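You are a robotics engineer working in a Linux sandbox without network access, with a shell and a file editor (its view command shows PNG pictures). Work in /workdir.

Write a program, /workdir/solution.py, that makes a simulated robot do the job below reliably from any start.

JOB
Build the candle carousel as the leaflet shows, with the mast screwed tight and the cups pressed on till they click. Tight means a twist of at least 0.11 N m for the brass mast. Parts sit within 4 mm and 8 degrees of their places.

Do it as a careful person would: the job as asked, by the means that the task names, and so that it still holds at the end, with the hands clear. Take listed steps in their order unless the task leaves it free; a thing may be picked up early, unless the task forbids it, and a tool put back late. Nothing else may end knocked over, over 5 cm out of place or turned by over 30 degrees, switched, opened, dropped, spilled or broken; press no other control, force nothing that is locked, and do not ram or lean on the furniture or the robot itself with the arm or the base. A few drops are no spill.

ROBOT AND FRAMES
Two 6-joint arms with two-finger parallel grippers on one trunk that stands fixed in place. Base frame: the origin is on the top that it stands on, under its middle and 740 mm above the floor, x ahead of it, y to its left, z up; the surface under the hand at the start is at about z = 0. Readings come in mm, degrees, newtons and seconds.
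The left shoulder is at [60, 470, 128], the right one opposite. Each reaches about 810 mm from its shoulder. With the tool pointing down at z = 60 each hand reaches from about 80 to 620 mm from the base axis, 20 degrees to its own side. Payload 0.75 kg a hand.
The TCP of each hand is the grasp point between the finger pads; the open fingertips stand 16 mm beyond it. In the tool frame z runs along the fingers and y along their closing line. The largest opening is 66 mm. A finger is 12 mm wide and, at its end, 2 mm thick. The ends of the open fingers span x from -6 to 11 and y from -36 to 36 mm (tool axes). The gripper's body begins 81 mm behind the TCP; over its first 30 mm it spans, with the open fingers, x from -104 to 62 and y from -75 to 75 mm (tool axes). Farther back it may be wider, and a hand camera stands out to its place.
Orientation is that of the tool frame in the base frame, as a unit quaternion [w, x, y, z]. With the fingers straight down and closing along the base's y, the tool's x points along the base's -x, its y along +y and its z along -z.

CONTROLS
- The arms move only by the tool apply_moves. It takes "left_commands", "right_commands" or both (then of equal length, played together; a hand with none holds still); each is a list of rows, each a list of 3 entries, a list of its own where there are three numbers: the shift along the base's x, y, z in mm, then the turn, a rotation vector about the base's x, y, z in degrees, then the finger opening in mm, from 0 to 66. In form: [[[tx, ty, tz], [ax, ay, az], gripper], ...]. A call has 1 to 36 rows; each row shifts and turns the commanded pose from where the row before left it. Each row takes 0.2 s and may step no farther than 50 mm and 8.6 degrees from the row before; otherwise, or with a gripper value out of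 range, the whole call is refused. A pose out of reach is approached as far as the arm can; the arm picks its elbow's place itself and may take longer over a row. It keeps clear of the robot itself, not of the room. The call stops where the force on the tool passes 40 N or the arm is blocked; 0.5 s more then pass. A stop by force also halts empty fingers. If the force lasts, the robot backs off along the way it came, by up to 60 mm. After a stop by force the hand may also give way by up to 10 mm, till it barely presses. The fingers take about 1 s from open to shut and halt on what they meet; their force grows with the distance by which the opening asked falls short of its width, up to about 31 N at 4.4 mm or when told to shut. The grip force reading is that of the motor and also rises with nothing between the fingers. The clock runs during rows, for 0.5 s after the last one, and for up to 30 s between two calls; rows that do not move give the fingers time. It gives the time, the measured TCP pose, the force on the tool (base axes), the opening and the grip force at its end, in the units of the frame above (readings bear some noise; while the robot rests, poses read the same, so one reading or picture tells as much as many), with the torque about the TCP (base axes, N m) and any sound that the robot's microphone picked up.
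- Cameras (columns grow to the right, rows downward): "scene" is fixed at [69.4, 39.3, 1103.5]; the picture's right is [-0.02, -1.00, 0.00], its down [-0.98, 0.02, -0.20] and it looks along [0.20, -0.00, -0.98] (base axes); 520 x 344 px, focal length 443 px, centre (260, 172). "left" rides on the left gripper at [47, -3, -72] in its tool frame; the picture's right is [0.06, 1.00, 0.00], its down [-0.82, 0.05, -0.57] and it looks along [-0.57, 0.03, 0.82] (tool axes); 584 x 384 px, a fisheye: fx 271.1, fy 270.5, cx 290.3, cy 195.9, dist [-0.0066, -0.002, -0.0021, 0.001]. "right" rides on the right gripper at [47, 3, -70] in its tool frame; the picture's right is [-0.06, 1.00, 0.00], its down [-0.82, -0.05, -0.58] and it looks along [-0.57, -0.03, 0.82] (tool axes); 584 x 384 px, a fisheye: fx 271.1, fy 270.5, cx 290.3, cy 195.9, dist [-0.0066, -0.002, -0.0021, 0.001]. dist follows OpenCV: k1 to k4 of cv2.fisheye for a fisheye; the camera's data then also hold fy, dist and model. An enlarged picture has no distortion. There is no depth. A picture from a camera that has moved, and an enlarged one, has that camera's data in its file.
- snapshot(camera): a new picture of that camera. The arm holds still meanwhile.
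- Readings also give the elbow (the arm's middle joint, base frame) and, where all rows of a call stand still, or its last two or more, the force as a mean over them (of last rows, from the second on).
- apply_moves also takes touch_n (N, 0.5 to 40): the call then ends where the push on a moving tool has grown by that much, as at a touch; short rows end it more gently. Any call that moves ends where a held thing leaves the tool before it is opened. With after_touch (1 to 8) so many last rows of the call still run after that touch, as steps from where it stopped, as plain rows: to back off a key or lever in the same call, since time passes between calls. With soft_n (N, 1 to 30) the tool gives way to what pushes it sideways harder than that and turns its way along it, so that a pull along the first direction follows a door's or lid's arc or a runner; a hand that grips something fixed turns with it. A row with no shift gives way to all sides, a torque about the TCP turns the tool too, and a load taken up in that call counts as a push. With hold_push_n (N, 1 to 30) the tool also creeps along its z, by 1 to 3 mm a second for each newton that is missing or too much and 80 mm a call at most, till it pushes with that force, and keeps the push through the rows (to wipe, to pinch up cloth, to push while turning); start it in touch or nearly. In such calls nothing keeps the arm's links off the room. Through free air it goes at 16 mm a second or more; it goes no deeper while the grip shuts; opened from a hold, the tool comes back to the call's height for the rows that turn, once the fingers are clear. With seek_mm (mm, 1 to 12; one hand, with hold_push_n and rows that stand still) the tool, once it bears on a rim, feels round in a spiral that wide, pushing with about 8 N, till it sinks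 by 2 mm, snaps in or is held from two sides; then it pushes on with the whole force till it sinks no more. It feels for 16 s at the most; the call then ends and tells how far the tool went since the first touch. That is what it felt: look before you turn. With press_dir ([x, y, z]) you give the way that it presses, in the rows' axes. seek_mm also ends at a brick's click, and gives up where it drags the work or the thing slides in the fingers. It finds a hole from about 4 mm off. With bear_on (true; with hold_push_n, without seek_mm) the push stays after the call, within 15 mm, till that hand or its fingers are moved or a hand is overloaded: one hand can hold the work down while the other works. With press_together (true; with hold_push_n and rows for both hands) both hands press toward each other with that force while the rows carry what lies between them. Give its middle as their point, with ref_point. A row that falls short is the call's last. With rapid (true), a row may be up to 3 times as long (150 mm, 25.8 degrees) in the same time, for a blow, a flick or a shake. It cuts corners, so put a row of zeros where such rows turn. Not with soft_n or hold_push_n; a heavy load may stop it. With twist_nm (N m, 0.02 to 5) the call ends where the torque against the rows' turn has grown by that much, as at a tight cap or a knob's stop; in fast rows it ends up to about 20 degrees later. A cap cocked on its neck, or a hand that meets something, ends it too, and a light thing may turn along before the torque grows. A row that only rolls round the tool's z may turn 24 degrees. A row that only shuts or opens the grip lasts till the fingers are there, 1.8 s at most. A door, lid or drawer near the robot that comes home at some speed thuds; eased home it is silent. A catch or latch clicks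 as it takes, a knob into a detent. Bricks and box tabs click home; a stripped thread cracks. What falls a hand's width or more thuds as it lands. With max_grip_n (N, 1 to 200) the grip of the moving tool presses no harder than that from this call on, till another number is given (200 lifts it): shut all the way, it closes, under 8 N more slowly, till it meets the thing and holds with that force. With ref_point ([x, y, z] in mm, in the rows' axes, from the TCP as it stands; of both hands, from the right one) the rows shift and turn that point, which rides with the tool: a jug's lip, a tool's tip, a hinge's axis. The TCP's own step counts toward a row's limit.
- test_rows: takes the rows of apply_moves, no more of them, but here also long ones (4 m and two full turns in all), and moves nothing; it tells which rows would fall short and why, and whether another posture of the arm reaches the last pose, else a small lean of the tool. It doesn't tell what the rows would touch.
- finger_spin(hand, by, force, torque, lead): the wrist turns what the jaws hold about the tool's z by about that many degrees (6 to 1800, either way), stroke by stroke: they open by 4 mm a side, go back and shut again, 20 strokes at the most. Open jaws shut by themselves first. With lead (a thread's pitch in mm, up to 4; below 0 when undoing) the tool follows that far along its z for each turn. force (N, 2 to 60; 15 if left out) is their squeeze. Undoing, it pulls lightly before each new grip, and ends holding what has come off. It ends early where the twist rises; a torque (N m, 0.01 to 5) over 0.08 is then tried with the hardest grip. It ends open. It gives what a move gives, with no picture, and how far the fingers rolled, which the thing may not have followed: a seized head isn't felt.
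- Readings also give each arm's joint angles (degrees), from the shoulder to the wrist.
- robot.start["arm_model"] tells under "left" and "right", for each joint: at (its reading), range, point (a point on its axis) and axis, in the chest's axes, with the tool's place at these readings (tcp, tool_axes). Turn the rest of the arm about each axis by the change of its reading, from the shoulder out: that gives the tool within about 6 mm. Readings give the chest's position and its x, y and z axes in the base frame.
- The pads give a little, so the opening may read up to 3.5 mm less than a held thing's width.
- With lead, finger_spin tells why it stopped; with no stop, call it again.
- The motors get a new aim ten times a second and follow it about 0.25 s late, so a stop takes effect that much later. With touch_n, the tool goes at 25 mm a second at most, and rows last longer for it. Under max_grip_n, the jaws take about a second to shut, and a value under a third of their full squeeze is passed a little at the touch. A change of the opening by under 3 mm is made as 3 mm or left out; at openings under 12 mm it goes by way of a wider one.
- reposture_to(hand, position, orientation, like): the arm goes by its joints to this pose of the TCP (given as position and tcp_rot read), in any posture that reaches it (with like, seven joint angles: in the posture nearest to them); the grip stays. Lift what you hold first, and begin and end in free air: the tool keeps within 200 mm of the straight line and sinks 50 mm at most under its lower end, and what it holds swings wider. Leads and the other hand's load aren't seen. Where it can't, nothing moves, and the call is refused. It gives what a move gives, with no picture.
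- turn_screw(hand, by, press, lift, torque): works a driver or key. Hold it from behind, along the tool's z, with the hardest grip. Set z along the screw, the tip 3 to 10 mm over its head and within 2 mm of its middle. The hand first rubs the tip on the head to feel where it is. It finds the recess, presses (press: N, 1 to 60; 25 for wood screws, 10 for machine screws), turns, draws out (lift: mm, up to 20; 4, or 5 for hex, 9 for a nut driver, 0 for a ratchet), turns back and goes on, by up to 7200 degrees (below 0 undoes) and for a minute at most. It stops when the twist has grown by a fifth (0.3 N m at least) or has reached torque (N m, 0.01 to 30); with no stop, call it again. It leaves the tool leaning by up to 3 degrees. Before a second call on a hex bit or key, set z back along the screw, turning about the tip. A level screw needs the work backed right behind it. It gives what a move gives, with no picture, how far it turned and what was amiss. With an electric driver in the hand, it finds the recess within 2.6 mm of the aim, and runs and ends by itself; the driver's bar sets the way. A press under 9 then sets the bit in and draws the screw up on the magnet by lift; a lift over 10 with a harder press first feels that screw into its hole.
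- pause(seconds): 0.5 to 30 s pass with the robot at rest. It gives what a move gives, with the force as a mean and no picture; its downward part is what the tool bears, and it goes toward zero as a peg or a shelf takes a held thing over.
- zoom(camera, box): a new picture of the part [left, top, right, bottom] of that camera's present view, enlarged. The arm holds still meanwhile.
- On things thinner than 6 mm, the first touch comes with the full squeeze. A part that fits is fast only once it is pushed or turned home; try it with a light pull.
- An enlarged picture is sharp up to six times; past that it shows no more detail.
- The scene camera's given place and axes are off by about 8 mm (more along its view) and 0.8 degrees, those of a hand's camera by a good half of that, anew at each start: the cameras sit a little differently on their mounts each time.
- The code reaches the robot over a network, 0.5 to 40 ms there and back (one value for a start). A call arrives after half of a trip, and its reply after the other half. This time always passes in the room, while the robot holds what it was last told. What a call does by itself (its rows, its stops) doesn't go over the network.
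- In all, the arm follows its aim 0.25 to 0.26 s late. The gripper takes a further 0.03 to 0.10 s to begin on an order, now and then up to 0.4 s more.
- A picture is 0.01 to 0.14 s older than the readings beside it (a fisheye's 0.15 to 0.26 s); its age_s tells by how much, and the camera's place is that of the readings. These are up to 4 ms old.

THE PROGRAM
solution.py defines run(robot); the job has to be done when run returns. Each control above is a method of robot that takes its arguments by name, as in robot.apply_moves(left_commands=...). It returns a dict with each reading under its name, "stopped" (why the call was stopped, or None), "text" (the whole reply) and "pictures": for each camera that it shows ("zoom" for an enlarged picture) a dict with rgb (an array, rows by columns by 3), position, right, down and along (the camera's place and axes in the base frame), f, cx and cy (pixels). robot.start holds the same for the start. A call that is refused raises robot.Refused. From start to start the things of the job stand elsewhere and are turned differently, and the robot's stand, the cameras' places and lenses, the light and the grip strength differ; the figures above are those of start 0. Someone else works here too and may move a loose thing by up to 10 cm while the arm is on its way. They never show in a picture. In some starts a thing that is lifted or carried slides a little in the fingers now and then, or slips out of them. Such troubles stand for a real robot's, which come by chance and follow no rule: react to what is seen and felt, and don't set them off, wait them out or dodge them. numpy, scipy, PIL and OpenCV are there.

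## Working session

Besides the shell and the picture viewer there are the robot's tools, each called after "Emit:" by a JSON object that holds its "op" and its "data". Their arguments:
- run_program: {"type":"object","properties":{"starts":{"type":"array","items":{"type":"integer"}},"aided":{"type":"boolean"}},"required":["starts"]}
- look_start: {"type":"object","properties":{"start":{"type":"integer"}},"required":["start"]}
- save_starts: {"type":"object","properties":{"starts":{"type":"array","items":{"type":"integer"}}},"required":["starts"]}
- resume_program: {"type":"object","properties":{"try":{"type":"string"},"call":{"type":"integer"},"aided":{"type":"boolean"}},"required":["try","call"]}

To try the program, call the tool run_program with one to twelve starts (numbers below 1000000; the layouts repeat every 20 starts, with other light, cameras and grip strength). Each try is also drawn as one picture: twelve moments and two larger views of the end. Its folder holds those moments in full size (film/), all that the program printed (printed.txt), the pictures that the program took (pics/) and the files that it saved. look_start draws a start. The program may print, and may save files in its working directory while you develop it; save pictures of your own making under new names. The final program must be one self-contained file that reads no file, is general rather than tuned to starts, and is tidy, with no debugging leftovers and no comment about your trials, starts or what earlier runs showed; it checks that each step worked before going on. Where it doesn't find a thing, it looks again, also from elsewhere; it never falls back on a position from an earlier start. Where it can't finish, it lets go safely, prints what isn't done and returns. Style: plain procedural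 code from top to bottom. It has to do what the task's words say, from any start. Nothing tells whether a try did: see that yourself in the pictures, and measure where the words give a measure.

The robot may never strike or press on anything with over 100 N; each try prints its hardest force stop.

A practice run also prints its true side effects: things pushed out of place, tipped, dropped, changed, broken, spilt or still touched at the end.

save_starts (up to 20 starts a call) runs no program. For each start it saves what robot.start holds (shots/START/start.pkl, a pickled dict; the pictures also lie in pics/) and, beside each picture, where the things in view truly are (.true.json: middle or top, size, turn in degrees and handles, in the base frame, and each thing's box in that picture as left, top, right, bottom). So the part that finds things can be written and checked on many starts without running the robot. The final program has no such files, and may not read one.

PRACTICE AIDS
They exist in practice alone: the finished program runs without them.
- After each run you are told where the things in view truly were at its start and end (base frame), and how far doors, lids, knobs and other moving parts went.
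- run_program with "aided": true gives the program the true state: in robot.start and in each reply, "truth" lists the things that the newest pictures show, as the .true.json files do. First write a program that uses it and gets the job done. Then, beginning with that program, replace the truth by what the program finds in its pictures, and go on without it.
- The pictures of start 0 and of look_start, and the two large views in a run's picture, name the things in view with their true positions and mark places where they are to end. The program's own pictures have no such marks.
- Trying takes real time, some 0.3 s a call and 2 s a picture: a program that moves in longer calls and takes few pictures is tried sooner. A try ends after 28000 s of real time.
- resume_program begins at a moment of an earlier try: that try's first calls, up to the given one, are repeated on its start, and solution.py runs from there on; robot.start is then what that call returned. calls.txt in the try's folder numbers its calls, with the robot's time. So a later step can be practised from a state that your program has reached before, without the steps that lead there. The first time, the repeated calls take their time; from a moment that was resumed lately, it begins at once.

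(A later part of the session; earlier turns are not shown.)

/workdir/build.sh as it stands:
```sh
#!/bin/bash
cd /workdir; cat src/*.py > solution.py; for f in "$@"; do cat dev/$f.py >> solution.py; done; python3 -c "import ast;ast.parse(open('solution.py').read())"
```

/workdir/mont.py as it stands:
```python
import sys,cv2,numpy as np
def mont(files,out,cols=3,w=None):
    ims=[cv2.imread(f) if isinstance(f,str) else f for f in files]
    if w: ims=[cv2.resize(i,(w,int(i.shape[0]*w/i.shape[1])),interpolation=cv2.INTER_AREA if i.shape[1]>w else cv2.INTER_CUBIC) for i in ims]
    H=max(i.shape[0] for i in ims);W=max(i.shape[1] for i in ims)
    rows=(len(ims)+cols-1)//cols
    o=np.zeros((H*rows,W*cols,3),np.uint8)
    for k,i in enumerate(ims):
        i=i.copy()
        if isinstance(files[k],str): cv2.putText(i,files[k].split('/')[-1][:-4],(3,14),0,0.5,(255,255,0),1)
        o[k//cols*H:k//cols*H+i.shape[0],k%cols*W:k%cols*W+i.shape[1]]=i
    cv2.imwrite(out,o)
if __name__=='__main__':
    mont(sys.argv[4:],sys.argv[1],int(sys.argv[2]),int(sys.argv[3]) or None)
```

```bash
cd /workdir && cat src/60_steps.py; cat dev/h.py
```

```text
# ---------------------------------------------------------------- taking, carrying, letting go

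def holds(hand):
    """Whether the fingers still have the part between them; if not, its place is no longer known."""
    name = ARM[hand]["load"]
    if name and not -4 < opening(hand) - GRIPS[THINGS[name]["kind"]]["width"] < 2.5:
        THINGS[name]["pose"], ARM[hand]["load"] = pose_of(name), None
        wait(hand, 3, GRIPS[THINGS[name]["kind"]]["open"])
        slide(hand, backed(tool_pose(hand), 40))
        find_again(name)
    return bool(ARM[hand]["load"])


def find_again(name):
    """Looks for a part that isn't where it was: first close by, then all over the table."""
    pose, support = inspect(name, 25, [20, 20, 8, 12, 12, 30])
    if support > 0.55:
        THINGS[name].update(pose=pose, built=False)
    else:
        del THINGS[name]
        survey()


def pick(hand, name, lean, azimuth):
    """Takes the part and lifts it clear. Tells whether the hand holds it."""
    thing = THINGS[name]
    grip, tilt = GRIPS[thing["kind"]], 8 if thing["kind"] in ("cup", "fan") else 3

    def goal():
        return grip_pose(thing["kind"], thing["pose"], azimuth, lean)

    ARM[hand]["grip"] = grip["open"]
    if not go(hand, backed(goal(), 50)):
        return False
    for attempt in range(4):
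        wait(hand, 1)
        pose, support = sight(close_up(hand, extent(name), 12 if attempt else 24), name, 6 if attempt else 18, [10, 10, 4, tilt, tilt, 6])
        if support < 0.42:
            slide(hand, backed(goal(), 50))
            find_again(name)
            return False
        thing["pose"] = pose
        miss = tool_pose(hand)[:3, :3].T @ miss_of(tool_pose(hand), goal(), grip["pinch"])[:3]
        if np.all(np.abs(miss) < np.array([1.4, 1.2, 1.4]) + 0.5 * attempt):
            break
        if not attempt:
            if grip_merit(hand, thing["kind"], pose, azimuth, lean, obstacles([name, *bearers(name)])) < -2:
                return False
            slide(hand, backed(goal(), 25))
            slide(hand, backed(goal(), 8), speed=0.6)
        slide(hand, goal(), speed=0.5)
        settle(hand, goal(), grip["pinch"], 0.8, 1.0, 1.5, 5)
    thing["in hand"], ARM[hand]["load"] = inverse(tool_pose(hand)) @ thing["pose"], name
    wait(hand, 1, 0, max_grip_n=grip["force"])
    wait(hand, 2)
    if holds(hand):
        sight_load(hand)
        slide(hand, moved(tool_pose(hand), 45 * unit(UP + thing["pose"][:3, 2] * [1, 1, np.sign(thing["pose"][2, 2])])), speed=0.4)
    if holds(hand):
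        sight_load(hand)
    return holds(hand)


def bearers(name):
    """The things that the part stands in or on."""
    foot = pose_of(name)[:3, 3]
    return [other for other, thing in THINGS.items() if thing["built"] and other != name and thing["kind"] == ONTO[THINGS[name]["kind"]]
            and np.linalg.norm((pose_of(other)[:3, 3] - foot)[:2]) < (70 if other == "base" else 12)]


def over(hand, seat, height):
    """The tool's pose that holds the load so high over its seat."""
    return moved(seat, height * UP) @ inverse(THINGS[ARM[hand]["load"]]["in hand"])


def above(hand, seat):
    return pose_of(ARM[hand]["load"])[2, 3] - seat[2, 3]


def hover(hand, seat, height):
    """Comes to rest with the load's foot over the seat, and notes how the arm hangs when nothing touches it."""
    arm = ARM[hand]
    slide(hand, over(hand, seat, height), speed=0.3)
    settle(hand, over(hand, seat, height), THINGS[arm["load"]]["in hand"][:3, 3])
    arm["hanging"] = arm["command"] - true_joints(hand) - arm["slack"]


def push(hand, force):
    """Presses down with this force from where the tool is; with none, it takes all strain off the arm."""
    reply = play(hand, [true_joints(hand) + ARM[hand]["hanging"] + lag_for(hand, -force * UP)] * 3)
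    ARM[hand]["slack"] = np.zeros(6)
    return reply


def let_go(hand):
    arm = ARM[hand]
    thing = THINGS[arm["load"]]
    push(hand, 0)
    thing["pose"], arm["load"] = pose_of(arm["load"]), None
    wait(hand, 3, GRIPS[thing["kind"]]["open"])
    slide(hand, backed(tool_pose(hand), 50), speed=0.5)


def set_down(hand, spot):
    """Stands the load on the mat."""
    name = ARM[hand]["load"]
    if not go(hand, over(hand, spot, 30)) or not holds(hand):
        return False
    sight_load(hand)
    hover(hand, spot, 5)
    slide(hand, over(hand, spot, -2), step=3, speed=0.15)
    push(hand, 4)
    let_go(hand)
    THINGS[name]["pose"] = spot
    return True


def fetch(kind, seat, parent):
    """Brings a loose part into a grip that serves at the seat, by way of the mat if need be.

    Returns the hand and the spin that the part gets at the seat, or None.
    """
    for _ in range(8):
        names = [name for name in named(kind) if not THINGS[name]["built"]]
        if not names:
            return None
        putting = merits(names[0], seat, [parent])
        if kind == "mast":
            putting[:, 1:] = -99
        taking = {name: merits(name, pose_of(name), bearers(name)) for name in names}
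        plan, name = max((best_move(kind, taking[name], putting, GRIPS[kind]["symmetry"]), name) for name in names)
        spot = None
        if plan[0] < 4 and kind != "star":
            best = plan[0] + 2
            for place in free_spots(name):
                there = merits(name, place, [])
                onward = best_move(kind, there, putting, AZIMUTHS.step)[0]
                first, part = max((best_move(kind, taking[part], there, AZIMUTHS.step), part) for part in names)
                if min(first[0], onward) + 0.1 * onward > best:
                    best, plan, name, spot = min(first[0], onward) + 0.1 * onward, first, part, place
        worth, hand, lean, azimuth, spin = plan
        if worth < -4:
            return None
        if pick(hand, name, lean, azimuth):
            if spot is None:
                return hand, spin
            if not set_down(hand, spot @ frame(axes=about(2, spin))) and ARM[hand]["load"]:
                return None
    return None


# ---------------------------------------------------------------- putting together

ONTO = {"mast": "base", "cup": "base", "candle": "cup", "fan": "mast", "star": "fan"}
# how high over its seat a part first touches, and below which height it is surely in
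FITS = {"mast": (9.6, 6.5), "cup": (7.5, 3.5), "candle": (18.0, 13.5), "fan": (22.0, 17.5), "star": (14.0, 10.0)}


def shift_carousel(change):
    for thing in THINGS.values():
        if thing["built"]:
            thing["pose"] = change @ thing["pose"]


def sight_parent(hand, parent, reach):
    """Measures from here where the thing is that takes the load."""
    was = pose_of(parent)
    points = carry(was, [(0, 0, 155), (0, 0, 85)]) if parent == "mast" else extent(parent)
    tilt, spin = {"base": (0.2, 3), "fan": (2, 10)}.get(parent, (0.3, 0.1))
    pose, support = sight(close_up(hand, points), parent, reach, [reach, reach, 1.5, tilt, tilt, spin])
    if support > 0.4:
        shift_carousel(frame(pose[:3, 3], about(2, azimuth_of(pose[:3, 0]))) @ inverse(frame(was[:3, 3], about(2, azimuth_of(was[:3, 0]))))
                       if parent == "base" else frame(pose[:3, 3] - was[:3, 3]))
        if parent == "fan":
            THINGS[parent]["pose"] = pose
    return support > 0.4


def seat_on(parent, point, spin=0):
    return frame(carry(pose_of(parent), point), about(2, azimuth_of(THINGS["base"]["pose"][:3, 0]) + spin))


def insert(hand, parent, point, spin):
    """Lines the load up over its seat by sight and lowers it in. Returns the seat, or None where it won't go in."""
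    thing = THINGS[ARM[hand]["load"]]
    touch, inside = FITS[thing["kind"]]
    if not go(hand, over(hand, seat_on(parent, point, spin), touch + 28)):
        return None
    for attempt in range(9):
        wait(hand, 1)
        if not holds(hand):
            return None
        sight_load(hand)
        sight_parent(hand, parent, 4 if attempt else 12)
        seat = seat_on(parent, point, spin)
        if attempt:
            aim = moved(seat, 0.9 * (attempt > 2) * heading(140 * attempt))
            hover(hand, aim, touch + 2)
            deeper = over(hand, aim, inside - 3.5)
            slide(hand, deeper, step=3, speed=0.15)
            for _ in range(2):
                if above(hand, seat) > inside:
                    nudge(hand, deeper, thing["in hand"][:3, 3])
            if above(hand, seat) <= inside and holds(hand):
                sight_load(hand)
                if above(hand, seat) <= inside + 1:
                    return seat
            if not holds(hand):
                return None
            push(hand, 0)
        slide(hand, over(hand, seat, touch + 10), speed=0.4)
    return None


def roll(hand, to, step, **options):
    start = ARM[hand]["command"]
    count = max(1, int(np.ceil(abs(to - start[5]) / step)))
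    return play(hand, list(np.linspace(start, [*start[:5], to], count + 1)[1:]), **options)


def twist_felt(hand):
    return -np.dot(RUN["read"][hand + "_wrist_torque"], read_pose(hand)[:3, 2])


def regrip_mast(hand):
    """Opens, rolls the wrist back and takes hold of the mast again, on its axis."""
    arm, mast = ARM[hand], THINGS["mast"]
    push(hand, 0)
    mast["pose"], arm["load"] = frame(pose_of("mast")[:3, 3]), None
    wait(hand, 2, 34)
    if not arm["anchored"]:
        anchor(hand)
    roll(hand, -150, 20)
    pose, support = sight(close_up(hand, extent("mast")), "mast", 5, [3, 3, 3, 0.5, 0.5, 1])
    if support > 0.4:
        mast["pose"] = frame(pose[:3, 3], mast["pose"][:3, :3])
    goal = grip_pose("mast", mast["pose"], azimuth_of(tool_pose(hand)[:3, 1]) - 90, 0)
    settle(hand, goal, GRIPS["mast"]["pinch"], 0.5, 3.0, 0.6, 5)
    arm["hanging"] = arm["command"] - true_joints(hand) - arm["slack"]
    mast["in hand"], arm["load"] = inverse(tool_pose(hand)) @ mast["pose"], "mast"
    wait(hand, 1, 0, max_grip_n=15)
    wait(hand, 1)


def screw_tight(hand):
    """Turns the mast down stroke by stroke and tightens it. Tells whether the twist was reached."""
    arm = ARM[hand]
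    for _ in range(10):
        push(hand, 3)
        if roll(hand, 150, 12, twist_nm=0.07)["stopped"] and holds(hand):
            if arm["command"][5] > 115:
                regrip_mast(hand)
            wait(hand, 2, 0, max_grip_n=200)
            push(hand, 5)
            twists = [0.0]
            while len(twists) < 13 and min(twists[-2:]) < 0.18:
                roll(hand, arm["command"][5] + 3, 1.5)
                twists.append(twist_felt(hand))
            if max(np.convolve(twists, np.ones(3) / 3, "same")) > 0.135 or min(twists[-2:]) >= 0.18:
                return True
        if not holds(hand):
            return False
        regrip_mast(hand)
    return False


def press_home(hand, seat):
    """Presses the cup on, harder and harder, till it clicks."""
    for force in (8, 14, 19, 24, 29, 34):
        reply = push(hand, force)
        if "snap" in reply["text"] or "click" in reply["text"]:
            return True
        if reply["stopped"] or above(hand, seat) > FITS["cup"][1] + 1:
            break
    return False


def mount(kind, parent, point):
    """One step of the leaflet. Returns the name of the part that sits in its place, or None."""
    for _ in range(4):
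        fetched = fetch(kind, seat_on(parent, point), parent)
        if not fetched:
            return None
        hand, spin = fetched
        name = ARM[hand]["load"]
        seat = insert(hand, parent, point, spin)
        if seat is None:
            if ARM[hand]["load"]:
                return None
            continue
        if kind == "mast":
            fast = screw_tight(hand)
        elif kind == "cup":
            fast = press_home(hand, seat)
        else:
            slide(hand, over(hand, seat, -0.5), step=3, speed=0.15)
            fast = not push(hand, 3)["stopped"]
        if not holds(hand):
            continue
        let_go(hand)
        if fast and sits(hand, name, parent, point, spin):
            return name
    return None


def sits(hand, name, parent, point, spin):
    """Checks by sight that the part is in its place."""
    wait(hand, 1)
    if name == "mast":
        inspect_base(hand)
    else:
        sight_parent(hand, parent, 5)
    seat = THINGS[name]["pose"] = seat_on(parent, point, spin)
    leeway = [3, 3, 4, 4, 4, 10]
    pose, support = sight(close_up(hand, extent(name)), name, 6, leeway)
    if support < 0.45 or not in_place(pose, seat):
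        pose, support = inspect(name, 10, leeway)
    if support < 0.45:
        find_again(name)
    elif in_place(pose, seat):
        THINGS[name].update(pose=pose if name == "fan" else seat, built=True)
    else:
        THINGS[name]["pose"] = pose
    return name in THINGS and THINGS[name]["built"]


def in_place(pose, seat):
    return np.linalg.norm(pose[:3, 3] - seat[:3, 3]) < 3.5 and angle_between(pose[:3, 2], UP) < 7.5


def inspect_base(hand):
    """Measures anew where the base stands, which the screwing may have shifted."""
    was = THINGS["base"]["pose"]
    for azimuth, lean, distance in BASE_VIEWS:
        if look_from(hand, carry(was, BASE_TOP * UP), -SIDE[hand] * azimuth, lean, distance):
            view = close_up(hand, extent("base"), 24)
            guesses = [was @ frame(axes=about(2, spin)) for spin in sorted(range(-40, 41, 5), key=abs)]
            pose, support = locate([view], BASE[:1] + BASE[2:], guesses, 25, (was, was, [20, 20, 0.5, 0.1, 0.1, 30]), screens_for(view, "base"))
            if support > 0.6:
                return shift_carousel(frame([*pose[:2, 3], was[2, 3]], about(2, azimuth_of(pose[:3, 0]))) @ inverse(was))


def hardest_first(kind, seats):
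    """The seats in the order of how little room each leaves the hands once the others are taken."""
    def room_at(seat):
        name = named(kind)[0]
        others = [balls_of(kind, seat_on(*other)) for other in seats if other is not seat]
        balls = np.vstack([obstacles([name, seat[0]]), *others])
        hands = [hand for hand in HANDS if any(np.linalg.norm(pose_of(part)[:3, 3] - SHOULDER[hand]) < 600 for part in named(kind))]
        return max(grip_merit(hand, kind, seat_on(*seat), azimuth, lean, balls)
                   for hand in hands or HANDS for lean in LEANS for azimuth in AZIMUTHS)
    return sorted(seats, key=room_at)


def build():
    """Goes through the leaflet's steps and returns what is left undone."""
    if not calibrate():
        return "the base was not found"
    missing = [name for name in survey() if name not in HOLDER.values()]
    if missing:
        return "not found: " + ", ".join(missing)
    if not mount("mast", "base", 14.4 * UP):
        return "the mast is not screwed on; no cups, candles, fan wheel or star"
    for parent, point in hardest_first("cup", [("base", peg + 14.2 * UP) for peg in PEGS]):
        if not mount("cup", parent, point):
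            return "not all cups are pressed on; no candles, fan wheel or star"
    for parent, point in hardest_first("candle", [(cup, 11 * UP) for cup in named("cup")]):
        if not mount("candle", parent, point):
            return "not all candles are in their cups; no fan wheel or star"
    if not mount("fan", "mast", 128 * UP):
        return "the fan wheel is not on the mast; no star"
    if not mount("star", "fan", 26 * UP):
        return "the star is not on the fan wheel"
    return None


def run(robot):
    RUN.update(robot=robot, read=robot.start, floor=175.0)
    undone = build()
    for hand in HANDS:
        park(hand)
    print("Not done: " + undone if undone else "The carousel is built.")


# ---- dev harness
import pickle,time,functools,traceback,os
np.set_printoptions(suppress=True,precision=1,linewidth=200)
LOG=[]; T0=time.time(); OUT=[]; DEPTH=[0]
def note(*a):
    OUT.append('%4d '%RUN.get('n',0)+'  '*DEPTH[0]+' '.join(str(x) for x in a))
_view_of=view_of
def view_of(hand,picture):
    v=_view_of(hand,picture)
    LOG.append(dict(v,image=cv2.imencode('.png',picture['rgb'])[1],tag=RUN.get('tag',''),mount=ARM[hand]['mount'],truth=RUN.get('truth'),n=RUN.get('n',0),things={k:dict(t) for k,t in THINGS.items()},load=ARM[hand]['load'],tool=tool_pose(hand)))
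    return v
_call=call
def call(name,**a):
    r=_call(name,**a); RUN['n']=RUN.get('n',0)+1
    if 'truth' in r: RUN['truth']=r['truth']
    extra=[l for l in r['text'].split('\n') if l and not l.startswith(('left_','right_','clock','chest','right joints','left joints','taken','head pan','stops so far','hardest press')) and 'has an f' not in l]
    if extra: note('!!',name,extra)
    return r
def truth(kind,near):
    key={'candle':'chime','base':'iron'}.get(kind,kind)
    c=[t for t in RUN.get('truth') or [] if key in t['name']]
    c.sort(key=lambda t:np.linalg.norm(np.array(t['centre'])-near))
    return '%s y%d t%d z%d'%([int(x) for x in c[0]['centre']],c[0]['yaw'],c[0]['tilt'],c[0]['foot_top_z'][0]) if c else ''
def state():
    RUN.setdefault('states',{})[RUN['n']]=pickle.dumps((ARM if 0 else {h:{k:(x if k!='lens' else dict(x,image=np.zeros((384,584,0)))) for k,x in ARM[h].items()} for h in HANDS},THINGS,{k:RUN[k] for k in ('floor','mat') if k in RUN}))
def restore(robot,folder,n):
    a,t,r=pickle.loads(pickle.load(open('/workdir/runs/%s/states.pkl'%folder,'rb'))[n]); ARM.update(a); THINGS.update(t); RUN.update(r,robot=robot,read=robot.start,truth=robot.start.get('truth'),n=n)
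def short(x):
    if isinstance(x,np.ndarray): return str(twist_of(x)) if x.shape==(4,4) else str(x)
    if isinstance(x,float): return '%.2f'%x
    if isinstance(x,(tuple,list)): return '('+' '.join(short(y) for y in x[:12])+')'
    if isinstance(x,dict): return '.'
    return str(x)
def traced(name,enter=False,more=None,save=False):
    f=globals()[name]
    def g(*a,**k):
        if save: state()
        if enter: note('>',name,short(a)); DEPTH[0]+=1; tag=RUN.get('tag'); RUN['tag']=name
        pre=more(None,None,*a) if more else None
        try: r=f(*a,**k)
        finally:
            if enter: DEPTH[0]-=1; RUN['tag']=tag
        text=more((r,),pre,*a) if more else short(r)
        if text is not None: note('<' if enter else ' ',name,text)
        return r
    globals()[name]=g
_locate=locate
def locate(views,model,*a,**k):
    r=_locate(views,model,*a,**k)
    kind=[n for n,m in SHAPES.items() if m[0] is model[0]]
    for e in LOG[-3:]:
        if kind and any(e['joints'] is v['joints'] for v in views): e.setdefault('fits',[]).append((kind[0],r[0],r[1]))
    return r
def m_sight(r,pre,view,name,*a):
    if r is None: return pose_of(name)
    p,s=r[0]; return '#%d %s %.2f d%s tilt %.1f at %s  %s'%(len(LOG)-1,name,s,p[:3,3]-pre[:3,3],angle_between(p[:3,2],UP),p[:3,3],truth(THINGS[name]['kind'],p[:3,3]+[0,0,25]))
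def m_load(r,pre,h):
    n=ARM[h]['load']
    if r is None: return pose_of(n)
    p=pose_of(n); return '#%d %.2f d%s turn %.1f tilt %.1f open %.1f  %s'%(len(LOG)-1,r[0],p[:3,3]-pre[:3,3],angle_between(p[:3,2],pre[:3,2]),angle_between(p[:3,2],UP),opening(h),truth(THINGS[n]['kind'],p[:3,3]+[0,0,25]))
def rel(h):
    if not ARM[h]['load'] or 'seat' not in RUN: return ''
    p=pose_of(ARM[h]['load']); return 'at %s tilt %s'%(p[:3,3]-RUN['seat'][:3,3],np.degrees(p[:2,2]))
def m_above(r,pre,h,seat):
    RUN['seat']=seat
    if r is not None and RUN.get('last above')!=RUN['n']: RUN['last above']=RUN['n']; return rel(h)
def m_hover(r,pre,h,seat,z):
    RUN['seat']=seat
    return RUN['n'] if r is None else '%s calls %d'%(rel(h),RUN['n']-pre)
for n in ('calibrate','survey','mount','fetch','set_down','screw_tight','press_home','sits','find_again','inspect','inspect_base','pick','insert','let_go'):
    traced(n,True,save=n in('mount','insert','find_again','sits','screw_tight'))
traced('sight',more=m_sight); traced('sight_load',more=m_load); traced('above',more=m_above); traced('hover',more=m_hover)
traced('push',more=lambda r,pre,h,F: r and 'F%d %s %s'%(F,rel(h),RUN['read'][h+'_force']))
traced('roll',more=lambda r,pre,h,*a: r and 'j5 %.0f twist %.3f open %.1f tcp %s %s %s'%(ARM[h]['command'][5],twist_felt(h),opening(h),tool_pose(h)[:3,3],truth('base',0),truth('mast',0)))
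traced('travel',more=lambda r,pre,h,goal,*a: r and (None if r[0] else 'FAILED %s %s'%(h,short(goal))))
traced('search',more=lambda r,pre,v,kind: r and '%s %s %s'%(kind,short(r[0]),truth(kind,r[0][0][:3,3]) if r[0][0] is not None else ''))
traced('sight_base',more=lambda r,pre,h,rough: r and '%s %s'%(h,short(r[0][1:])))
traced('find_mount'); traced('adjust')
def guarded(f,robot):
    try: f(robot)
    except BaseException: note(traceback.format_exc()); print('CRASH',traceback.format_exc()[-300:])
    note('end: real',round(time.time()-T0),'clock',RUN['read']['clock'])
    open('log.txt','w').write('\n'.join(OUT)+'\n'); pickle.dump(LOG,open('log.pkl','wb')); pickle.dump(RUN.get('states',{}),open('states.pkl','wb'))
_run=run
def run(robot):
    RUN['truth']=robot.start.get('truth'); guarded(_run,robot)
```

```bash
cd /workdir && ./build.sh h && wc -l solution.py && cat dev/core.py dev/v.py
```

```text
1580 solution.py
import glob,pickle,sys
sys.path.insert(0,'/workdir')
from mont import mont
exec(''.join(open(f).read() for f in sorted(glob.glob('/workdir/src/*.py'))))
np.set_printoptions(suppress=True,precision=2,linewidth=200)
def load(n,s="*"):
    d=glob.glob(f'/workdir/runs/{n:03d}_start{s}')[0]
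    L=pickle.load(open(d+'/log.pkl','rb'))
    for v in L:
        if v['image'].ndim<3: v['image']=cv2.imdecode(v['image'],1)
    return L
def use(v):
    ARM.setdefault(v['hand'],{})['mount']=v['mount']
    return dict(v,image=v['image'].astype(np.float32))
def draw(v,model,pose,screens=(),scale=1.0,im=None,color=None):
    if im is None: im=cv2.resize(np.ascontiguousarray(v['image'][:,:,::-1]).astype(np.uint8),None,fx=scale,fy=scale,interpolation=cv2.INTER_CUBIC)
    p,t,w=outline(v,model,pose,screens)
    if len(p):
        px,n=pixel_normals(v,pose,p,t); off,st=nearest_edges(v,px,n,1.5)
        for u,o,s in zip(px,off,st): cv2.circle(im,tuple(np.round(((u+.5)*scale-.5)*8).astype(int)),8,color or ((0,255,0) if abs(o)<0.9 and s>0.02 else (255,255,0)),-1,cv2.LINE_AA,3)
    return im
def raw(v,model,pose):
    eye=carry(inverse(pose),v['pose'][:3,3])
    parts=[turned_outline(s,eye,1.0) if 'profile' in s else (s['points'],s['tangents'],np.ones(len(s['points']))) for s in model]
    return eye,[np.concatenate(c) for c in zip(*parts)]
def fitshape(views,shape,par,free,pose,spreads=(10,8,6,4,3,2,2,1.5,1.5),own=None,leeway=(0.6,0.6,0.6,0.3,0.3,0.3),common=(5,5,5,0.01,0.01,0.01),screens=lambda v:[]):
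    par=dict(par); own=own or [pose.copy() for v in views]; n=len(views); k=len(free)
    for sp in spreads:
        H=np.zeros((k+6*n+6,)*2); g=np.zeros(k+6*n+6); model=shape(par); tot=[]
        for i,(v,P) in enumerate(zip(views,own)):
            v=use(v)
            eye,(p,t,w)=raw(v,model,P)
            keep=in_picture(v,project(v,carry(P,p)))&~hides(model,p,eye)
            for s,pl in screens(v): keep&=~hides(s,carry(inverse(pl)@P,p),carry(inverse(pl),v['pose'][:3,3]))
            px,nn=pixel_normals(v,P,p[keep],t[keep]); off,st=nearest_edges(v,px,nn,sp); J=np.zeros((len(px),len(g)))
            for j,f in enumerate(free):
                for e in (1e-3,-1e-3,1e-5):
                    p2=raw(v,shape({**par,f:par[f]+e}),P)[1][0]
                    if len(p2)==len(p): J[:,j]=((project(v,carry(P,p2[keep]))-px)*nn).sum(1)/e; break
            for j in range(6): J[:,k+6*i+j]=((project(v,carry(P@twist(np.eye(6)[j]*.01),p[keep]))-px)*nn).sum(1)/.01
            ww=w[keep]*np.minimum(st/.04,1)/(1+(off/(0.7*sp))**2)**2
            H+=J.T@(ww[:,None]*J); g+=J.T@(ww*off); tot.append(np.mean((abs(off)<.9)&(st>.02)))
            d=twist_of(inverse(pose)@P); A=np.zeros((6,len(g))); A[:,k+6*i:k+6*i+6]=np.eye(6); A[:,-6:]=-np.eye(6); S=9/np.square(leeway)
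            H+=A.T@(S[:,None]*A); g-=A.T@(S*d)
        H[range(k),range(k)]+=sp**2*2; H[range(-6,0),range(-6,0)]+=9/np.square(common)
        x=np.linalg.solve(H,g)
        for j,f in enumerate(free): par[f]+=x[j]
        own=[P@twist(x[k+6*i:k+6*i+6]) for i,P in enumerate(own)]; pose=pose@twist(x[-6:])
    print({a:round(float(b),2) for a,b in par.items()}); print('pose',twist_of(pose),'sup',np.round(tot,2))
    for P in own: print('   ',twist_of(inverse(pose)@P))
    return par,pose,own,[draw(use(v),shape(par),P,screens(use(v))) for v,P in zip(views,own)]
from core import *
def vw(run,start,idx,out='a',cols=4,w=480,names=None):
    L=load(run,start); ims=[]
    for i in idx:
        if i>=len(L): break
        v=use(L[i]); nxt=L[min(i+1,len(L)-1)]
        im=np.ascontiguousarray(L[i]['image'][:,:,::-1])
        for name,pose,sup in L[i].get('fits',[]):
            im=draw(v,SHAPES[name.split()[0]],pose,im=im); cv2.putText(im,'%s %.2f'%(name,sup),(5,575-28*[f[0] for f in L[i]['fits']].index(name)),0,.9,(255,255,0),2)
        cv2.putText(im,'%d n%d %s'%(i,v['n'],v['tag']),(5,28),0,.9,(255,255,0),2); ims.append(im)
    mont(ims,'../view/%s.png'%out,cols,w); print(len(L))
if __name__=='__main__':
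    vw(int(sys.argv[1]),sys.argv[2],eval(sys.argv[3]),cols=int(sys.argv[4]) if len(sys.argv)>4 else 4,w=int(sys.argv[5]) if len(sys.argv)>5 else 440)
```

Emit:
{"op": "run_program", "data": {"starts": [0,2,3,7,9,12], "aided": true}}

```text
start 0: the program ran to its end; ended at 49 s after 37 calls; force stops 0; side effects: none; picture: runs/029_start0/film.png
truly, at the start (base frame, mm): chime candle middle [425.0, -190.0, 53.0], turned -90.0 degrees; chime candle middle [425.0, -240.0, 53.0], turned -90.0 degrees; chime candle middle [425.0, -290.0, 53.0], turned -90.0 degrees; brass fan wheel middle [425.0, 257.0, 29.0], turned -99.0 degrees; red star middle [265.0, 200.0, 43.0], turned -90.0 degrees; brass mast middle [295.0, 95.0, 84.0], turned -90.0 degrees; brass candle cup middle [293.0, -251.0, 24.0], turned 38.0 degrees; brass candle cup middle [169.0, -201.0, 19.0], turned 97.0 degrees; brass candle cup middle [355.0, -396.0, 24.0], turned 152.0 degrees; red iron base middle [355.0, -40.0, 21.0], turned -90.0 degrees
truly, at the end (base frame, mm): chime candle middle [425.0, -190.0, 53.0], turned -90.0 degrees; chime candle middle [425.0, -240.0, 53.0], turned -90.0 degrees; chime candle middle [425.0, -290.0, 53.0], turned -90.0 degrees; brass fan wheel middle [425.0, 257.0, 29.0], turned -99.0 degrees; red star middle [265.0, 200.0, 43.0], turned -90.0 degrees; brass mast middle [295.0, 95.0, 84.0], turned -90.0 degrees; brass candle cup middle [293.0, -251.0, 24.0], turned 38.0 degrees; brass candle cup middle [169.0, -201.0, 19.0], turned 97.0 degrees; brass candle cup middle [355.0, -396.0, 24.0], turned 152.0 degrees; red iron base middle [355.0, -40.0, 21.0], turned -90.0 degrees
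Not done: the base was not found

start 2: the program ran to its end; ended at 575 s after 479 calls; force stops 0; side effects: none; picture: runs/029_start2/film.png
truly, at the start (base frame, mm): chime candle middle [425.0, -90.0, 53.0], turned -90.0 degrees; chime candle middle [425.0, -140.0, 53.0], turned -90.0 degrees; chime candle middle [425.0, -190.0, 53.0], turned -90.0 degrees; brass fan wheel middle [430.0, 372.0, 29.0], turned 83.0 degrees; red star middle [265.0, 300.0, 43.0], turned -90.0 degrees; brass mast middle [295.0, 195.0, 84.0], turned -90.0 degrees; brass candle cup middle [383.0, 188.0, 24.0], turned 155.0 degrees; brass candle cup middle [195.0, 40.0, 24.0], turned -4.0 degrees; brass candle cup middle [234.0, -254.0, 24.0], turned 171.0 degrees; red iron base middle [355.0, 60.0, 21.0], turned -90.0 degrees; green work board middle [445.0, 60.0, 18.0], turned -90.0 degrees; leaflet middle [599.0, 60.0, 142.0], turned -90.0 degrees
truly, at the end (base frame, mm): chime candle middle [327.0, 104.0, 72.0], turned -100.0 degrees; chime candle middle [312.0, 24.0, 72.0], turned -102.0 degrees; chime candle middle [390.0, 51.0, 72.0], turned -99.0 degrees; brass fan wheel middle [343.0, 60.0, 171.0], turned 34.0 degrees; red star middle [343.0, 61.0, 207.0], turned -101.0 degrees; brass mast middle [343.0, 59.0, 98.0], turned -86.0 degrees; brass candle cup middle [327.0, 104.0, 38.0], turned 151.0 degrees; brass candle cup middle [389.0, 51.0, 38.0], turned -16.0 degrees; brass candle cup middle [312.0, 24.0, 38.0], turned -155.0 degrees; red iron base middle [343.0, 59.0, 21.0], turned -101.0 degrees
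The carousel is built.

start 3: the program ran to its end; ended at 596 s after 499 calls; force stops 0; side effects: none; picture: runs/029_start3/film.png
truly, at the start (base frame, mm): chime candle middle [425.0, -140.0, 53.0], turned -90.0 degrees; chime candle middle [425.0, -190.0, 53.0], turned -90.0 degrees; chime candle middle [425.0, -240.0, 53.0], turned -90.0 degrees; brass fan wheel middle [430.0, 313.0, 29.0], turned -178.0 degrees; red star middle [265.0, 250.0, 43.0], turned -90.0 degrees; brass mast middle [295.0, 145.0, 84.0], turned -90.0 degrees; brass candle cup middle [452.0, -295.0, 24.0], turned -97.0 degrees; brass candle cup middle [238.0, 45.0, 24.0], turned 73.0 degrees; brass candle cup middle [350.0, -107.0, 24.0], turned 164.0 degrees; red iron base middle [355.0, 10.0, 21.0], turned -90.0 degrees; green work board middle [445.0, 10.0, 18.0], turned -90.0 degrees; leaflet middle [599.0, 10.0, 142.0], turned -90.0 degrees
truly, at the end (base frame, mm): chime candle middle [331.0, 51.0, 72.0], turned -81.0 degrees; chime candle middle [327.0, -31.0, 72.0], turned -95.0 degrees; chime candle middle [399.0, 7.0, 72.0], turned -93.0 degrees; brass fan wheel middle [352.0, 10.0, 171.0], turned 178.0 degrees; red star middle [352.0, 10.0, 207.0], turned -92.0 degrees; brass mast middle [353.0, 9.0, 98.0], turned -99.0 degrees; brass candle cup middle [331.0, 51.0, 38.0], turned -178.0 degrees; brass candle cup middle [400.0, 8.0, 38.0], turned 58.0 degrees; brass candle cup middle [328.0, -30.0, 38.0], turned 174.0 degrees
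The carousel is built.

start 7: the program ran to its end; ended at 680 s after 555 calls; force stops 0; side effects: none; picture: runs/029_start7/film.png
truly, at the start (base frame, mm): chime candle middle [425.0, -140.0, 53.0], turned -90.0 degrees; chime candle middle [425.0, -190.0, 53.0], turned -90.0 degrees; chime candle middle [425.0, -240.0, 53.0], turned -90.0 degrees; brass fan wheel middle [419.0, 341.0, 29.0], turned 121.0 degrees; red star middle [265.0, 250.0, 43.0], turned -90.0 degrees; brass mast middle [295.0, 145.0, 84.0], turned -90.0 degrees; brass candle cup middle [169.0, -230.0, 15.0], turned -19.0 degrees; brass candle cup middle [219.0, -132.0, 24.0], turned -142.0 degrees; brass candle cup middle [287.0, -100.0, 24.0], turned -175.0 degrees; red iron base middle [355.0, 10.0, 21.0], turned -90.0 degrees; green work board middle [445.0, 10.0, 18.0], turned -90.0 degrees; leaflet middle [599.0, 10.0, 142.0], turned -90.0 degrees
truly, at the end (base frame, mm): chime candle middle [332.0, 51.0, 72.0], turned -79.0 degrees; chime candle middle [332.0, -31.0, 72.0], turned -92.0 degrees; chime candle middle [402.0, 11.0, 72.0], turned -92.0 degrees; brass fan wheel middle [354.0, 11.0, 171.0], turned 93.0 degrees; red star middle [350.0, 13.0, 207.0], turned -90.0 degrees; brass mast middle [355.0, 10.0, 98.0], turned -81.0 degrees; brass candle cup middle [331.0, -30.0, 38.0], turned -125.0 degrees; brass candle cup middle [402.0, 10.0, 38.0], turned -141.0 degrees; brass candle cup middle [331.0, 51.0, 38.0], turned 132.0 degrees
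The carousel is built.

start 9: the program ran to its end; ended at 314 s after 207 calls; force stops 0; side effects: none; picture: runs/029_start9/film.png
truly, at the start (base frame, mm): chime candle middle [375.0, -140.0, 53.0], turned -90.0 degrees; chime candle middle [375.0, -190.0, 53.0], turned -90.0 degrees; chime candle middle [375.0, -240.0, 53.0], turned -90.0 degrees; brass fan wheel middle [357.0, 294.0, 29.0], turned -20.0 degrees; red star middle [215.0, 250.0, 43.0], turned -90.0 degrees; brass mast middle [245.0, 145.0, 84.0], turned -90.0 degrees; brass candle cup middle [328.0, -216.0, 24.0], turned 93.0 degrees; brass candle cup middle [199.0, -276.0, 24.0], turned -7.0 degrees; brass candle cup middle [286.0, -101.0, 24.0], turned 7.0 degrees; red iron base middle [305.0, 10.0, 21.0], turned -90.0 degrees; green work board middle [395.0, 10.0, 18.0], turned -90.0 degrees; leaflet middle [549.0, 10.0, 142.0], turned -90.0 degrees
truly, at the end (base frame, mm): chime candle middle [375.0, -140.0, 53.0], turned -90.0 degrees; chime candle middle [375.0, -190.0, 53.0], turned -90.0 degrees; chime candle middle [375.0, -240.0, 53.0], turned -90.0 degrees; brass fan wheel middle [357.0, 294.0, 29.0], turned -20.0 degrees; red star middle [215.0, 250.0, 43.0], turned -90.0 degrees; brass mast middle [305.0, 10.0, 98.0], turned -101.0 degrees; brass candle cup middle [328.0, -216.0, 24.0], turned 93.0 degrees; brass candle cup middle [198.0, -227.0, 24.0], turned 26.0 degrees; brass candle cup middle [286.0, -101.0, 24.0], turned 7.0 degrees
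Not done: not all cups are pressed on; no candles, fan wheel or star

start 12: the program ran to its end; ended at 610 s after 491 calls; force stops 0; side effects: none; picture: runs/029_start12/film.png
truly, at the start (base frame, mm): chime candle middle [375.0, -140.0, 53.0], turned -90.0 degrees; chime candle middle [375.0, -190.0, 53.0], turned -90.0 degrees; chime candle middle [375.0, -240.0, 53.0], turned -90.0 degrees; brass fan wheel middle [355.0, 245.0, 29.0], turned -90.0 degrees; red star middle [215.0, 250.0, 43.0], turned -90.0 degrees; brass mast middle [245.0, 145.0, 84.0], turned -90.0 degrees; brass candle cup middle [300.0, -194.0, 24.0], turned 49.0 degrees; brass candle cup middle [160.0, -222.0, 24.0], turned -33.0 degrees; brass candle cup middle [185.0, -45.0, 24.0], turned 60.0 degrees; red iron base middle [305.0, 10.0, 21.0], turned -90.0 degrees; green work board middle [395.0, 10.0, 18.0], turned -90.0 degrees; leaflet middle [549.0, 10.0, 142.0], turned -90.0 degrees
truly, at the end (base frame, mm): chime candle middle [282.0, 51.0, 72.0], turned -80.0 degrees; chime candle middle [280.0, -30.0, 72.0], turned -92.0 degrees; chime candle middle [351.0, 10.0, 72.0], turned -77.0 degrees; brass fan wheel middle [305.0, 11.0, 171.0], turned -91.0 degrees; red star middle [305.0, 11.0, 207.0], turned 89.0 degrees; brass mast middle [304.0, 11.0, 98.0], turned -86.0 degrees; brass candle cup middle [281.0, 51.0, 38.0], turned 48.0 degrees; brass candle cup middle [351.0, 10.0, 38.0], turned -35.0 degrees; brass candle cup middle [281.0, -30.0, 38.0], turned 60.0 degrees
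The carousel is built.
```

```bash
cd /workdir && cat runs/029_start0/log.txt | cut -c1-220; echo ------; cat runs/029_start9/log.txt | cut -c1-220
```

```text
   0 > calibrate ()
   7     find_mount True
  12     find_mount True
  18     sight_base left ([357.1 -48.8  16.7  -1.9  -0.7   0. ] 0.89)
  18     adjust 0.51
  21     sight_base left ([349.3 -37.7   6.2  -0.1   0.2  -0.4] 0.93)
  21     adjust 0.51
  27     sight_base right ([360.7 -38.   12.2   0.4  -1.4  -0.7] 0.85)
  27     adjust 0.49
  30     sight_base right ([349.9 -36.1   7.1   0.3   0.2  -0.1] 0.78)
  30     adjust 0.54
  33     sight_base right ([355.6 -37.7   5.4  -0.1  -0.1   0.4] 0.88)
  33     adjust 0.54
  36     sight_base right ([354.8 -36.5   5.4   0.    0.1   0.1] 0.85)
  36     adjust 0.55
  36 < calibrate False
  37 end: real 38 clock 49.2
------
   0 > calibrate ()
   9     find_mount True
  14     find_mount True
  20     sight_base left ([302.7   6.4  11.4  -1.1   0.2   1.8] 0.85)
  20     adjust 0.51
  23     sight_base left ([300.4  12.5   8.6   0.1   0.5   1.5] 0.89)
  23     adjust 0.52
  26     sight_base left ([305.4  10.4   4.1   0.2   0.3   2.1] 0.91)
  26     adjust 0.56
  29     sight_base left ([303.8  10.6   7.1  -0.    0.1   0.3] 0.89)
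  29     adjust 0.54
  32     sight_base left ([303.4  10.4   7.8   0.2   0.1   0.2] 0.89)
  32     adjust 0.53
  35     sight_base left ([303.3  10.5   8.5   0.    0.1   0.1] 0.89)
  35     adjust 0.53
  38     sight_base left ([303.7  10.4   6.6   0.1   0.    0.2] 0.94)
  38     adjust 0.58
  43     sight_base right ([314.2   7.1   7.4  -2.9  -3.7   6.2] 0.88)
  43     adjust 0.60
  46     sight_base right ([310.5  12.8   9.5   0.5  -0.1   0.9] 0.87)
  46     adjust 0.60
  49     sight_base right ([307.8  12.1   8.6  -0.   -0.4   0.4] 0.92)
  49     adjust 0.60
  52     sight_base right ([307.1  12.9   8.4  -0.3   0.    0.6] 0.90)
  52     adjust 0.62
  55     sight_base right ([307.9  12.3   8.4  -0.4  -0.1   0.4] 0.88)
  55     adjust 0.64
  58     sight_base right ([306.6  12.9  10.2   0.   -0.2   0.3] 0.91)
  58     adjust 0.65
  61     sight_base right ([307.2  12.9   9.7  -0.3  -0.1   0.3] 0.89)
  61     adjust 0.65
  61 < calibrate True
  61 > survey ()
  74     search fan ([357.7 298.9   7.9   0.9  -0.4  26. ] 1.12) [357, 294, 29] y-20 t0 z9
  74     search mast ([245.5 147.7   9.8   0.   -0.    0.5] 1.37) [245, 145, 84] y-90 t0 z9
  74     search rack ([ 377.6 -186.3    9.4   -0.    -0.4    0.4] 1.32) 
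  74     search block ([215.2 252.6   9.6   0.   -0.1  -0.2] 1.40) 
  74     search star ([215.2 253.   13.5  -0.1   0.1   0. ] 2.43) [215, 250, 43] y-90 t0 z13
  74     search candle ([ 376.6 -235.6   15.5    0.2   -0.    -0.1] 1.80) [375, -240, 53] y-90 t0 z15
  74     search candle ([ 376.7 -136.3   15.6    0.2    0.1    0.1] 1.81) [375, -140, 53] y-90 t0 z15
  74     search candle ([ 377.1 -186.2   15.5    0.1    0.1   -0. ] 1.75) [375, -190, 53] y-90 t0 z15
  74     search cup ([ 330.7 -212.    10.3    1.9   -0.2   -0.2] 1.61) [328, -216, 24] y93 t0 z9
  74     search cup ([288.1 -96.9   9.7   4.8   0.8  -0.5] 1.47) [286, -101, 24] y7 t0 z9
  74     search cup ([ 202.3 -272.9    9.6    1.8   -0.1   -0.2] 1.49) [199, -276, 24] y-7 t0 z9
  74 < survey ()
  74 > mount (mast base [ 0.   0.  14.4])
  74   > fetch (mast [307.   13.   23.9   0.    0.    0.3] base)
  74     > pick (left mast 0 -180)
  77         sight #28 mast 0.83 d[-0.2 -0.9  0.7] tilt 0.3 at [245.3 146.8  10.5]  [245, 145, 84] y-90 t0 z9
  83         sight #29 mast 0.87 d[-0.1  0.  -0.3] tilt 0.4 at [245.1 146.8  10.2]  [245, 145, 84] y-90 t0 z9
  86         sight_load #30 0.86 d[0.6 0.4 1.1] turn 0.6 tilt 0.2 open 18.2  [245, 144, 84] y-90 t0 z9
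  88         sight_load #31 0.50 d[ 3.8 -2.3 -6.3] turn 1.4 tilt 0.8 open 18.2  [244, 148, 107] y-92 t1 z32
  88     < pick True
  88   < fetch (left 0)
  88   > insert (left base [ 0.   0.  14.4] 0)
  91       sight_load #32 0.57 d[-0.4 -0.  -3.8] turn 0.4 tilt 0.5 open 18.2  [305, 9, 118] y-92 t1 z42
  92       sight #33 base 0.89 d[-0.2 -0.1 -0. ] tilt 0.1 at [306.8  12.9   9.4]  [305, 10, 21] y-90 t0 z9
  95       sight_load #34 0.90 d[-0.8  0.9 -9.9] turn 0.6 tilt 0.9 open 17.8  [305, 8, 104] y-92 t1 z29
  96       sight #35 base 0.89 d[-0.1 -0.2 -0. ] tilt 0.1 at [306.7  12.7   9.4]  [305, 10, 21] y-90 t0 z9
 100       hover at [-0.1 -0.7 12. ] tilt [-0.2  0.3] calls 4
 101       above at [ 2.2 -3.7 10.6] tilt [-0.6  0.9]
 102       above at [ 2.2 -3.5 10.6] tilt [-0.8  1.1]
 103       above at [ 1.  -3.3 10.5] tilt [-0.6  1. ]
 104       push F0 at [ 1.2 -2.3 11.7] tilt [-0.8  0.9] [-1.9, 3.5, -4.5]
 107       sight_load #36 0.88 d[ 0.4  0.5 -0.1] turn 0.3 tilt 0.4 open 17.8  [306, 9, 119] y-92 t1 z44
 108       sight #37 base 0.90 d[-0.1  0.  -0. ] tilt 0.1 at [306.6  12.8   9.4]  [305, 10, 21] y-90 t0 z9
 115       hover at [ 0.7 -0.  10.7] tilt [ 0.2 -0.3] calls 7
 116       above at [-0.3  0.5  4.5] tilt [0.3 0. ]
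 117       sight_load #38 0.88 d[ 0.3 -0.7 -0.1] turn 0.4 tilt 0.4 open 17.8  [305, 10, 102] y-93 t0 z27
 117       above at [ 0.  -0.1  4.4] tilt [0.2 0.3]
 117   < insert [306.6  12.8  23.8   0.    0.    0.3]
 117   > screw_tight (left)
 118       push F3 at [-1.6  0.8  5.1] tilt [0.3 0.1] [-3.4, 7.3, -5.2]
 119       roll j5 150 twist 0.019 open 18.2 tcp [303.9  15.4 155.5] [305, 10, 21] y-90 t0 z9 [305, 10, 102] y-127 t0 z27
 120       push F0 at [-1.   0.8  4.4] tilt [0.7 0. ] [4.9, -8.3, 0.3]
 122       roll j5 -150 twist -0.002 open 34.0 tcp [301.7  15.8 156.6] [305, 10, 21] y-90 t0 z9 [305, 10, 102] y-127 t0 z27
 123       sight #39 mast 0.86 d[1.6 0.1 1.3] tilt 0.2 at [307.3  13.7  29.5]  [305, 10, 102] y-127 t0 z27
 131       push F3 at [0.3 0.8 0.7] tilt [0.1 0.1] [1.0, -2.2, 4.2]
 132       roll j5 150 twist 0.031 open 18.5 tcp [306.9  13.4 136.8] [305, 10, 21] y-90 t0 z9 [305, 10, 101] y-64 t0 z26
 133       push F0 at [ 0.1  0.2 -0.2] tilt [0.1 0.1] [-2.7, 4.0, -3.1]
 135       roll j5 -150 twist -0.018 open 34.6 tcp [306.5  13.4 136.4] [305, 10, 21] y-90 t0 z9 [305, 10, 101] y-64 t0 z26
 136       sight #40 mast 0.86 d[0.3 0.1 3.7] tilt 0.3 at [306.9  13.1  27.3]  [305, 10, 101] y-64 t0 z26
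 142       push F3 at [0.8 0.1 3.5] tilt [-0.1  0.1] [-1.7, 3.4, -0.5]
 143       roll j5 150 twist 0.024 open 18.5 tcp [307.7  13.1 135.1] [305, 10, 21] y-90 t0 z9 [305, 10, 100] y-3 t0 z25
 144       push F0 at [1.1 0.7 2.7] tilt [-0.  -0.1] [1.2, -1.9, 0.2]
 146       roll j5 -150 twist -0.001 open 34.6 tcp [307.7  14.3 135.2] [305, 10, 21] y-90 t0 z9 [305, 10, 100] y-3 t0 z25
 147       sight #41 mast 0.87 d[-1.1  0.6  0.5] tilt 0.3 at [306.5  14.   27. ]  [305, 10, 100] y-3 t0 z25
 152       push F3 at [0.4 1.  3.2] tilt [0.  0.2] [6.8, -10.7, 7.6]
 153       roll j5 150 twist 0.026 open 18.5 tcp [306.7  13.6 134.5] [305, 10, 21] y-90 t0 z9 [305, 10, 100] y58 t0 z25
 154       push F0 at [-0.3  0.5  2.4] tilt [-0.  0.] [3.8, -6.8, 2.3]
 156       roll j5 -150 twist -0.008 open 34.6 tcp [306.2  13.9 133.7] [305, 10, 21] y-90 t0 z9 [305, 10, 100] y58 t0 z25
 157       sight #42 mast 0.87 d[ 0.2 -0.3 -0.5] tilt 0.3 at [306.5  13.   25.7]  [305, 10, 100] y58 t0 z25
 161       push F3 at [ 1.2 -3.1  1.9] tilt [-0.5  0.7] [5.3, -8.7, 7.5]
 162       roll j5 150 twist 0.072 open 18.5 tcp [308.6  12.3 134.2] [305, 10, 21] y-90 t0 z9 [305, 10, 99] y121 t0 z24
 163       push F0 at [ 2.9 -1.7  1. ] tilt [-0.3  0.5] [4.5, -6.7, 2.6]
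 165       roll j5 -150 twist -0.043 open 33.7 tcp [308.6  12.4 133.6] [305, 10, 21] y-90 t0 z9 [305, 10, 99] y120 t0 z24
 166       sight #43 mast 0.84 d[-2.9  2.7  0.3] tilt 0.4 at [306.6  13.7  25. ]  [305, 10, 99] y120 t0 z24
 170       push F3 at [0.5 1.7 1. ] tilt [-0.  -0.2] [0.8, -0.9, 0.3]
 171     !! apply_moves ['stopped in row 20 (left hand): the torque grew by the amount asked; the commanded pose is now the measured one']
 171       roll j5 72 twist -0.141 open 18.5 tcp [307.3  13.6 131.5] [305, 10, 21] y-90 t0 z9 [305, 10, 98] y-91 t0 z23
 173       push F5 at [ 0.7 -0.6  0.6] tilt [0.1 0.5] [1.9, -4.2, 3.0]
 174       roll j5 74 twist 0.153 open 18.2 tcp [307.3  13.5 131.5] [305, 10, 21] y-90 t0 z9 [305, 10, 98] y-92 t0 z23
 175       roll j5 77 twist 0.192 open 18.2 tcp [307.3  13.5 131.5] [305, 10, 21] y-90 t0 z9 [305, 10, 98] y-95 t0 z23
 176       roll j5 80 twist 0.150 open 18.2 tcp [307.4  13.5 131.5] [305, 10, 21] y-90 t0 z9 [305, 10, 98] y-97 t0 z23
 177       roll j5 83 twist 0.212 open 18.2 tcp [307.5  13.7 131.5] [305, 10, 21] y-90 t0 z9 [305, 10, 98] y-99 t0 z23
 178       roll j5 86 twist 0.208 open 18.2 tcp [307.7  13.7 131.5] [305, 10, 21] y-90 t0 z9 [305, 10, 98] y-101 t0 z23
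 178   < screw_tight True
 178   > let_go (left)
 179       push F0 at [ 0.8 -0.2  0.6] tilt [0.2 0.4] [0.4, 0.0, 0.1]
 181   < let_go None
 181   > sits (left mast base [ 0.   0.  14.4] 0)
 182     > inspect_base (left)
 186     < inspect_base None
 187       sight #45 mast 0.87 d[-0.1  0.1  0.3] tilt 0.1 at [307.   13.1  24.1]  [305, 10, 98] y-101 t0 z23
 187   < sits True
 187 < mount mast
 187 > mount (cup base [-23.5  40.8  14.2])
 187   > fetch (cup [283.4  53.8  23.6   0.    0.    0.1] base)
 187     > pick (right cup 3 40 -30)
 192         sight #46 cup 3 0.88 d[-0.6 -1.4  0.4] tilt 0.2 at [ 201.7 -274.4    9.9]  [199, -276, 24] y-7 t0 z9
 198         sight #47 cup 3 0.84 d[-0.3 -0.2  0.5] tilt 0.1 at [ 201.4 -274.6   10.4]  [199, -276, 24] y-7 t0 z9
 201         sight_load #48 0.82 d[-0.2  0.6  0.3] turn 0.1 tilt 0.4 open 17.8  [199, -276, 24] y-7 t0 z9
 203         sight_load #49 0.81 d[-0.  0. -0.] turn 0.1 tilt 0.2 open 17.8  [199, -276, 70] y-7 t0 z55
 203     < pick True
 203   < fetch (right 30)
 203   > insert (right base [-23.5  40.8  14.2] 30)
 204     !! apply_moves ['stopped in row 7 (right hand): the held thing left the tool; the commanded pose is now the measured one']
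 204       travel FAILED right [278.8  53.9  89.4   0.1 139.9  -0.5]
 204   < insert None
 204 < mount None
 207 end: real 372 clock 314.0
```

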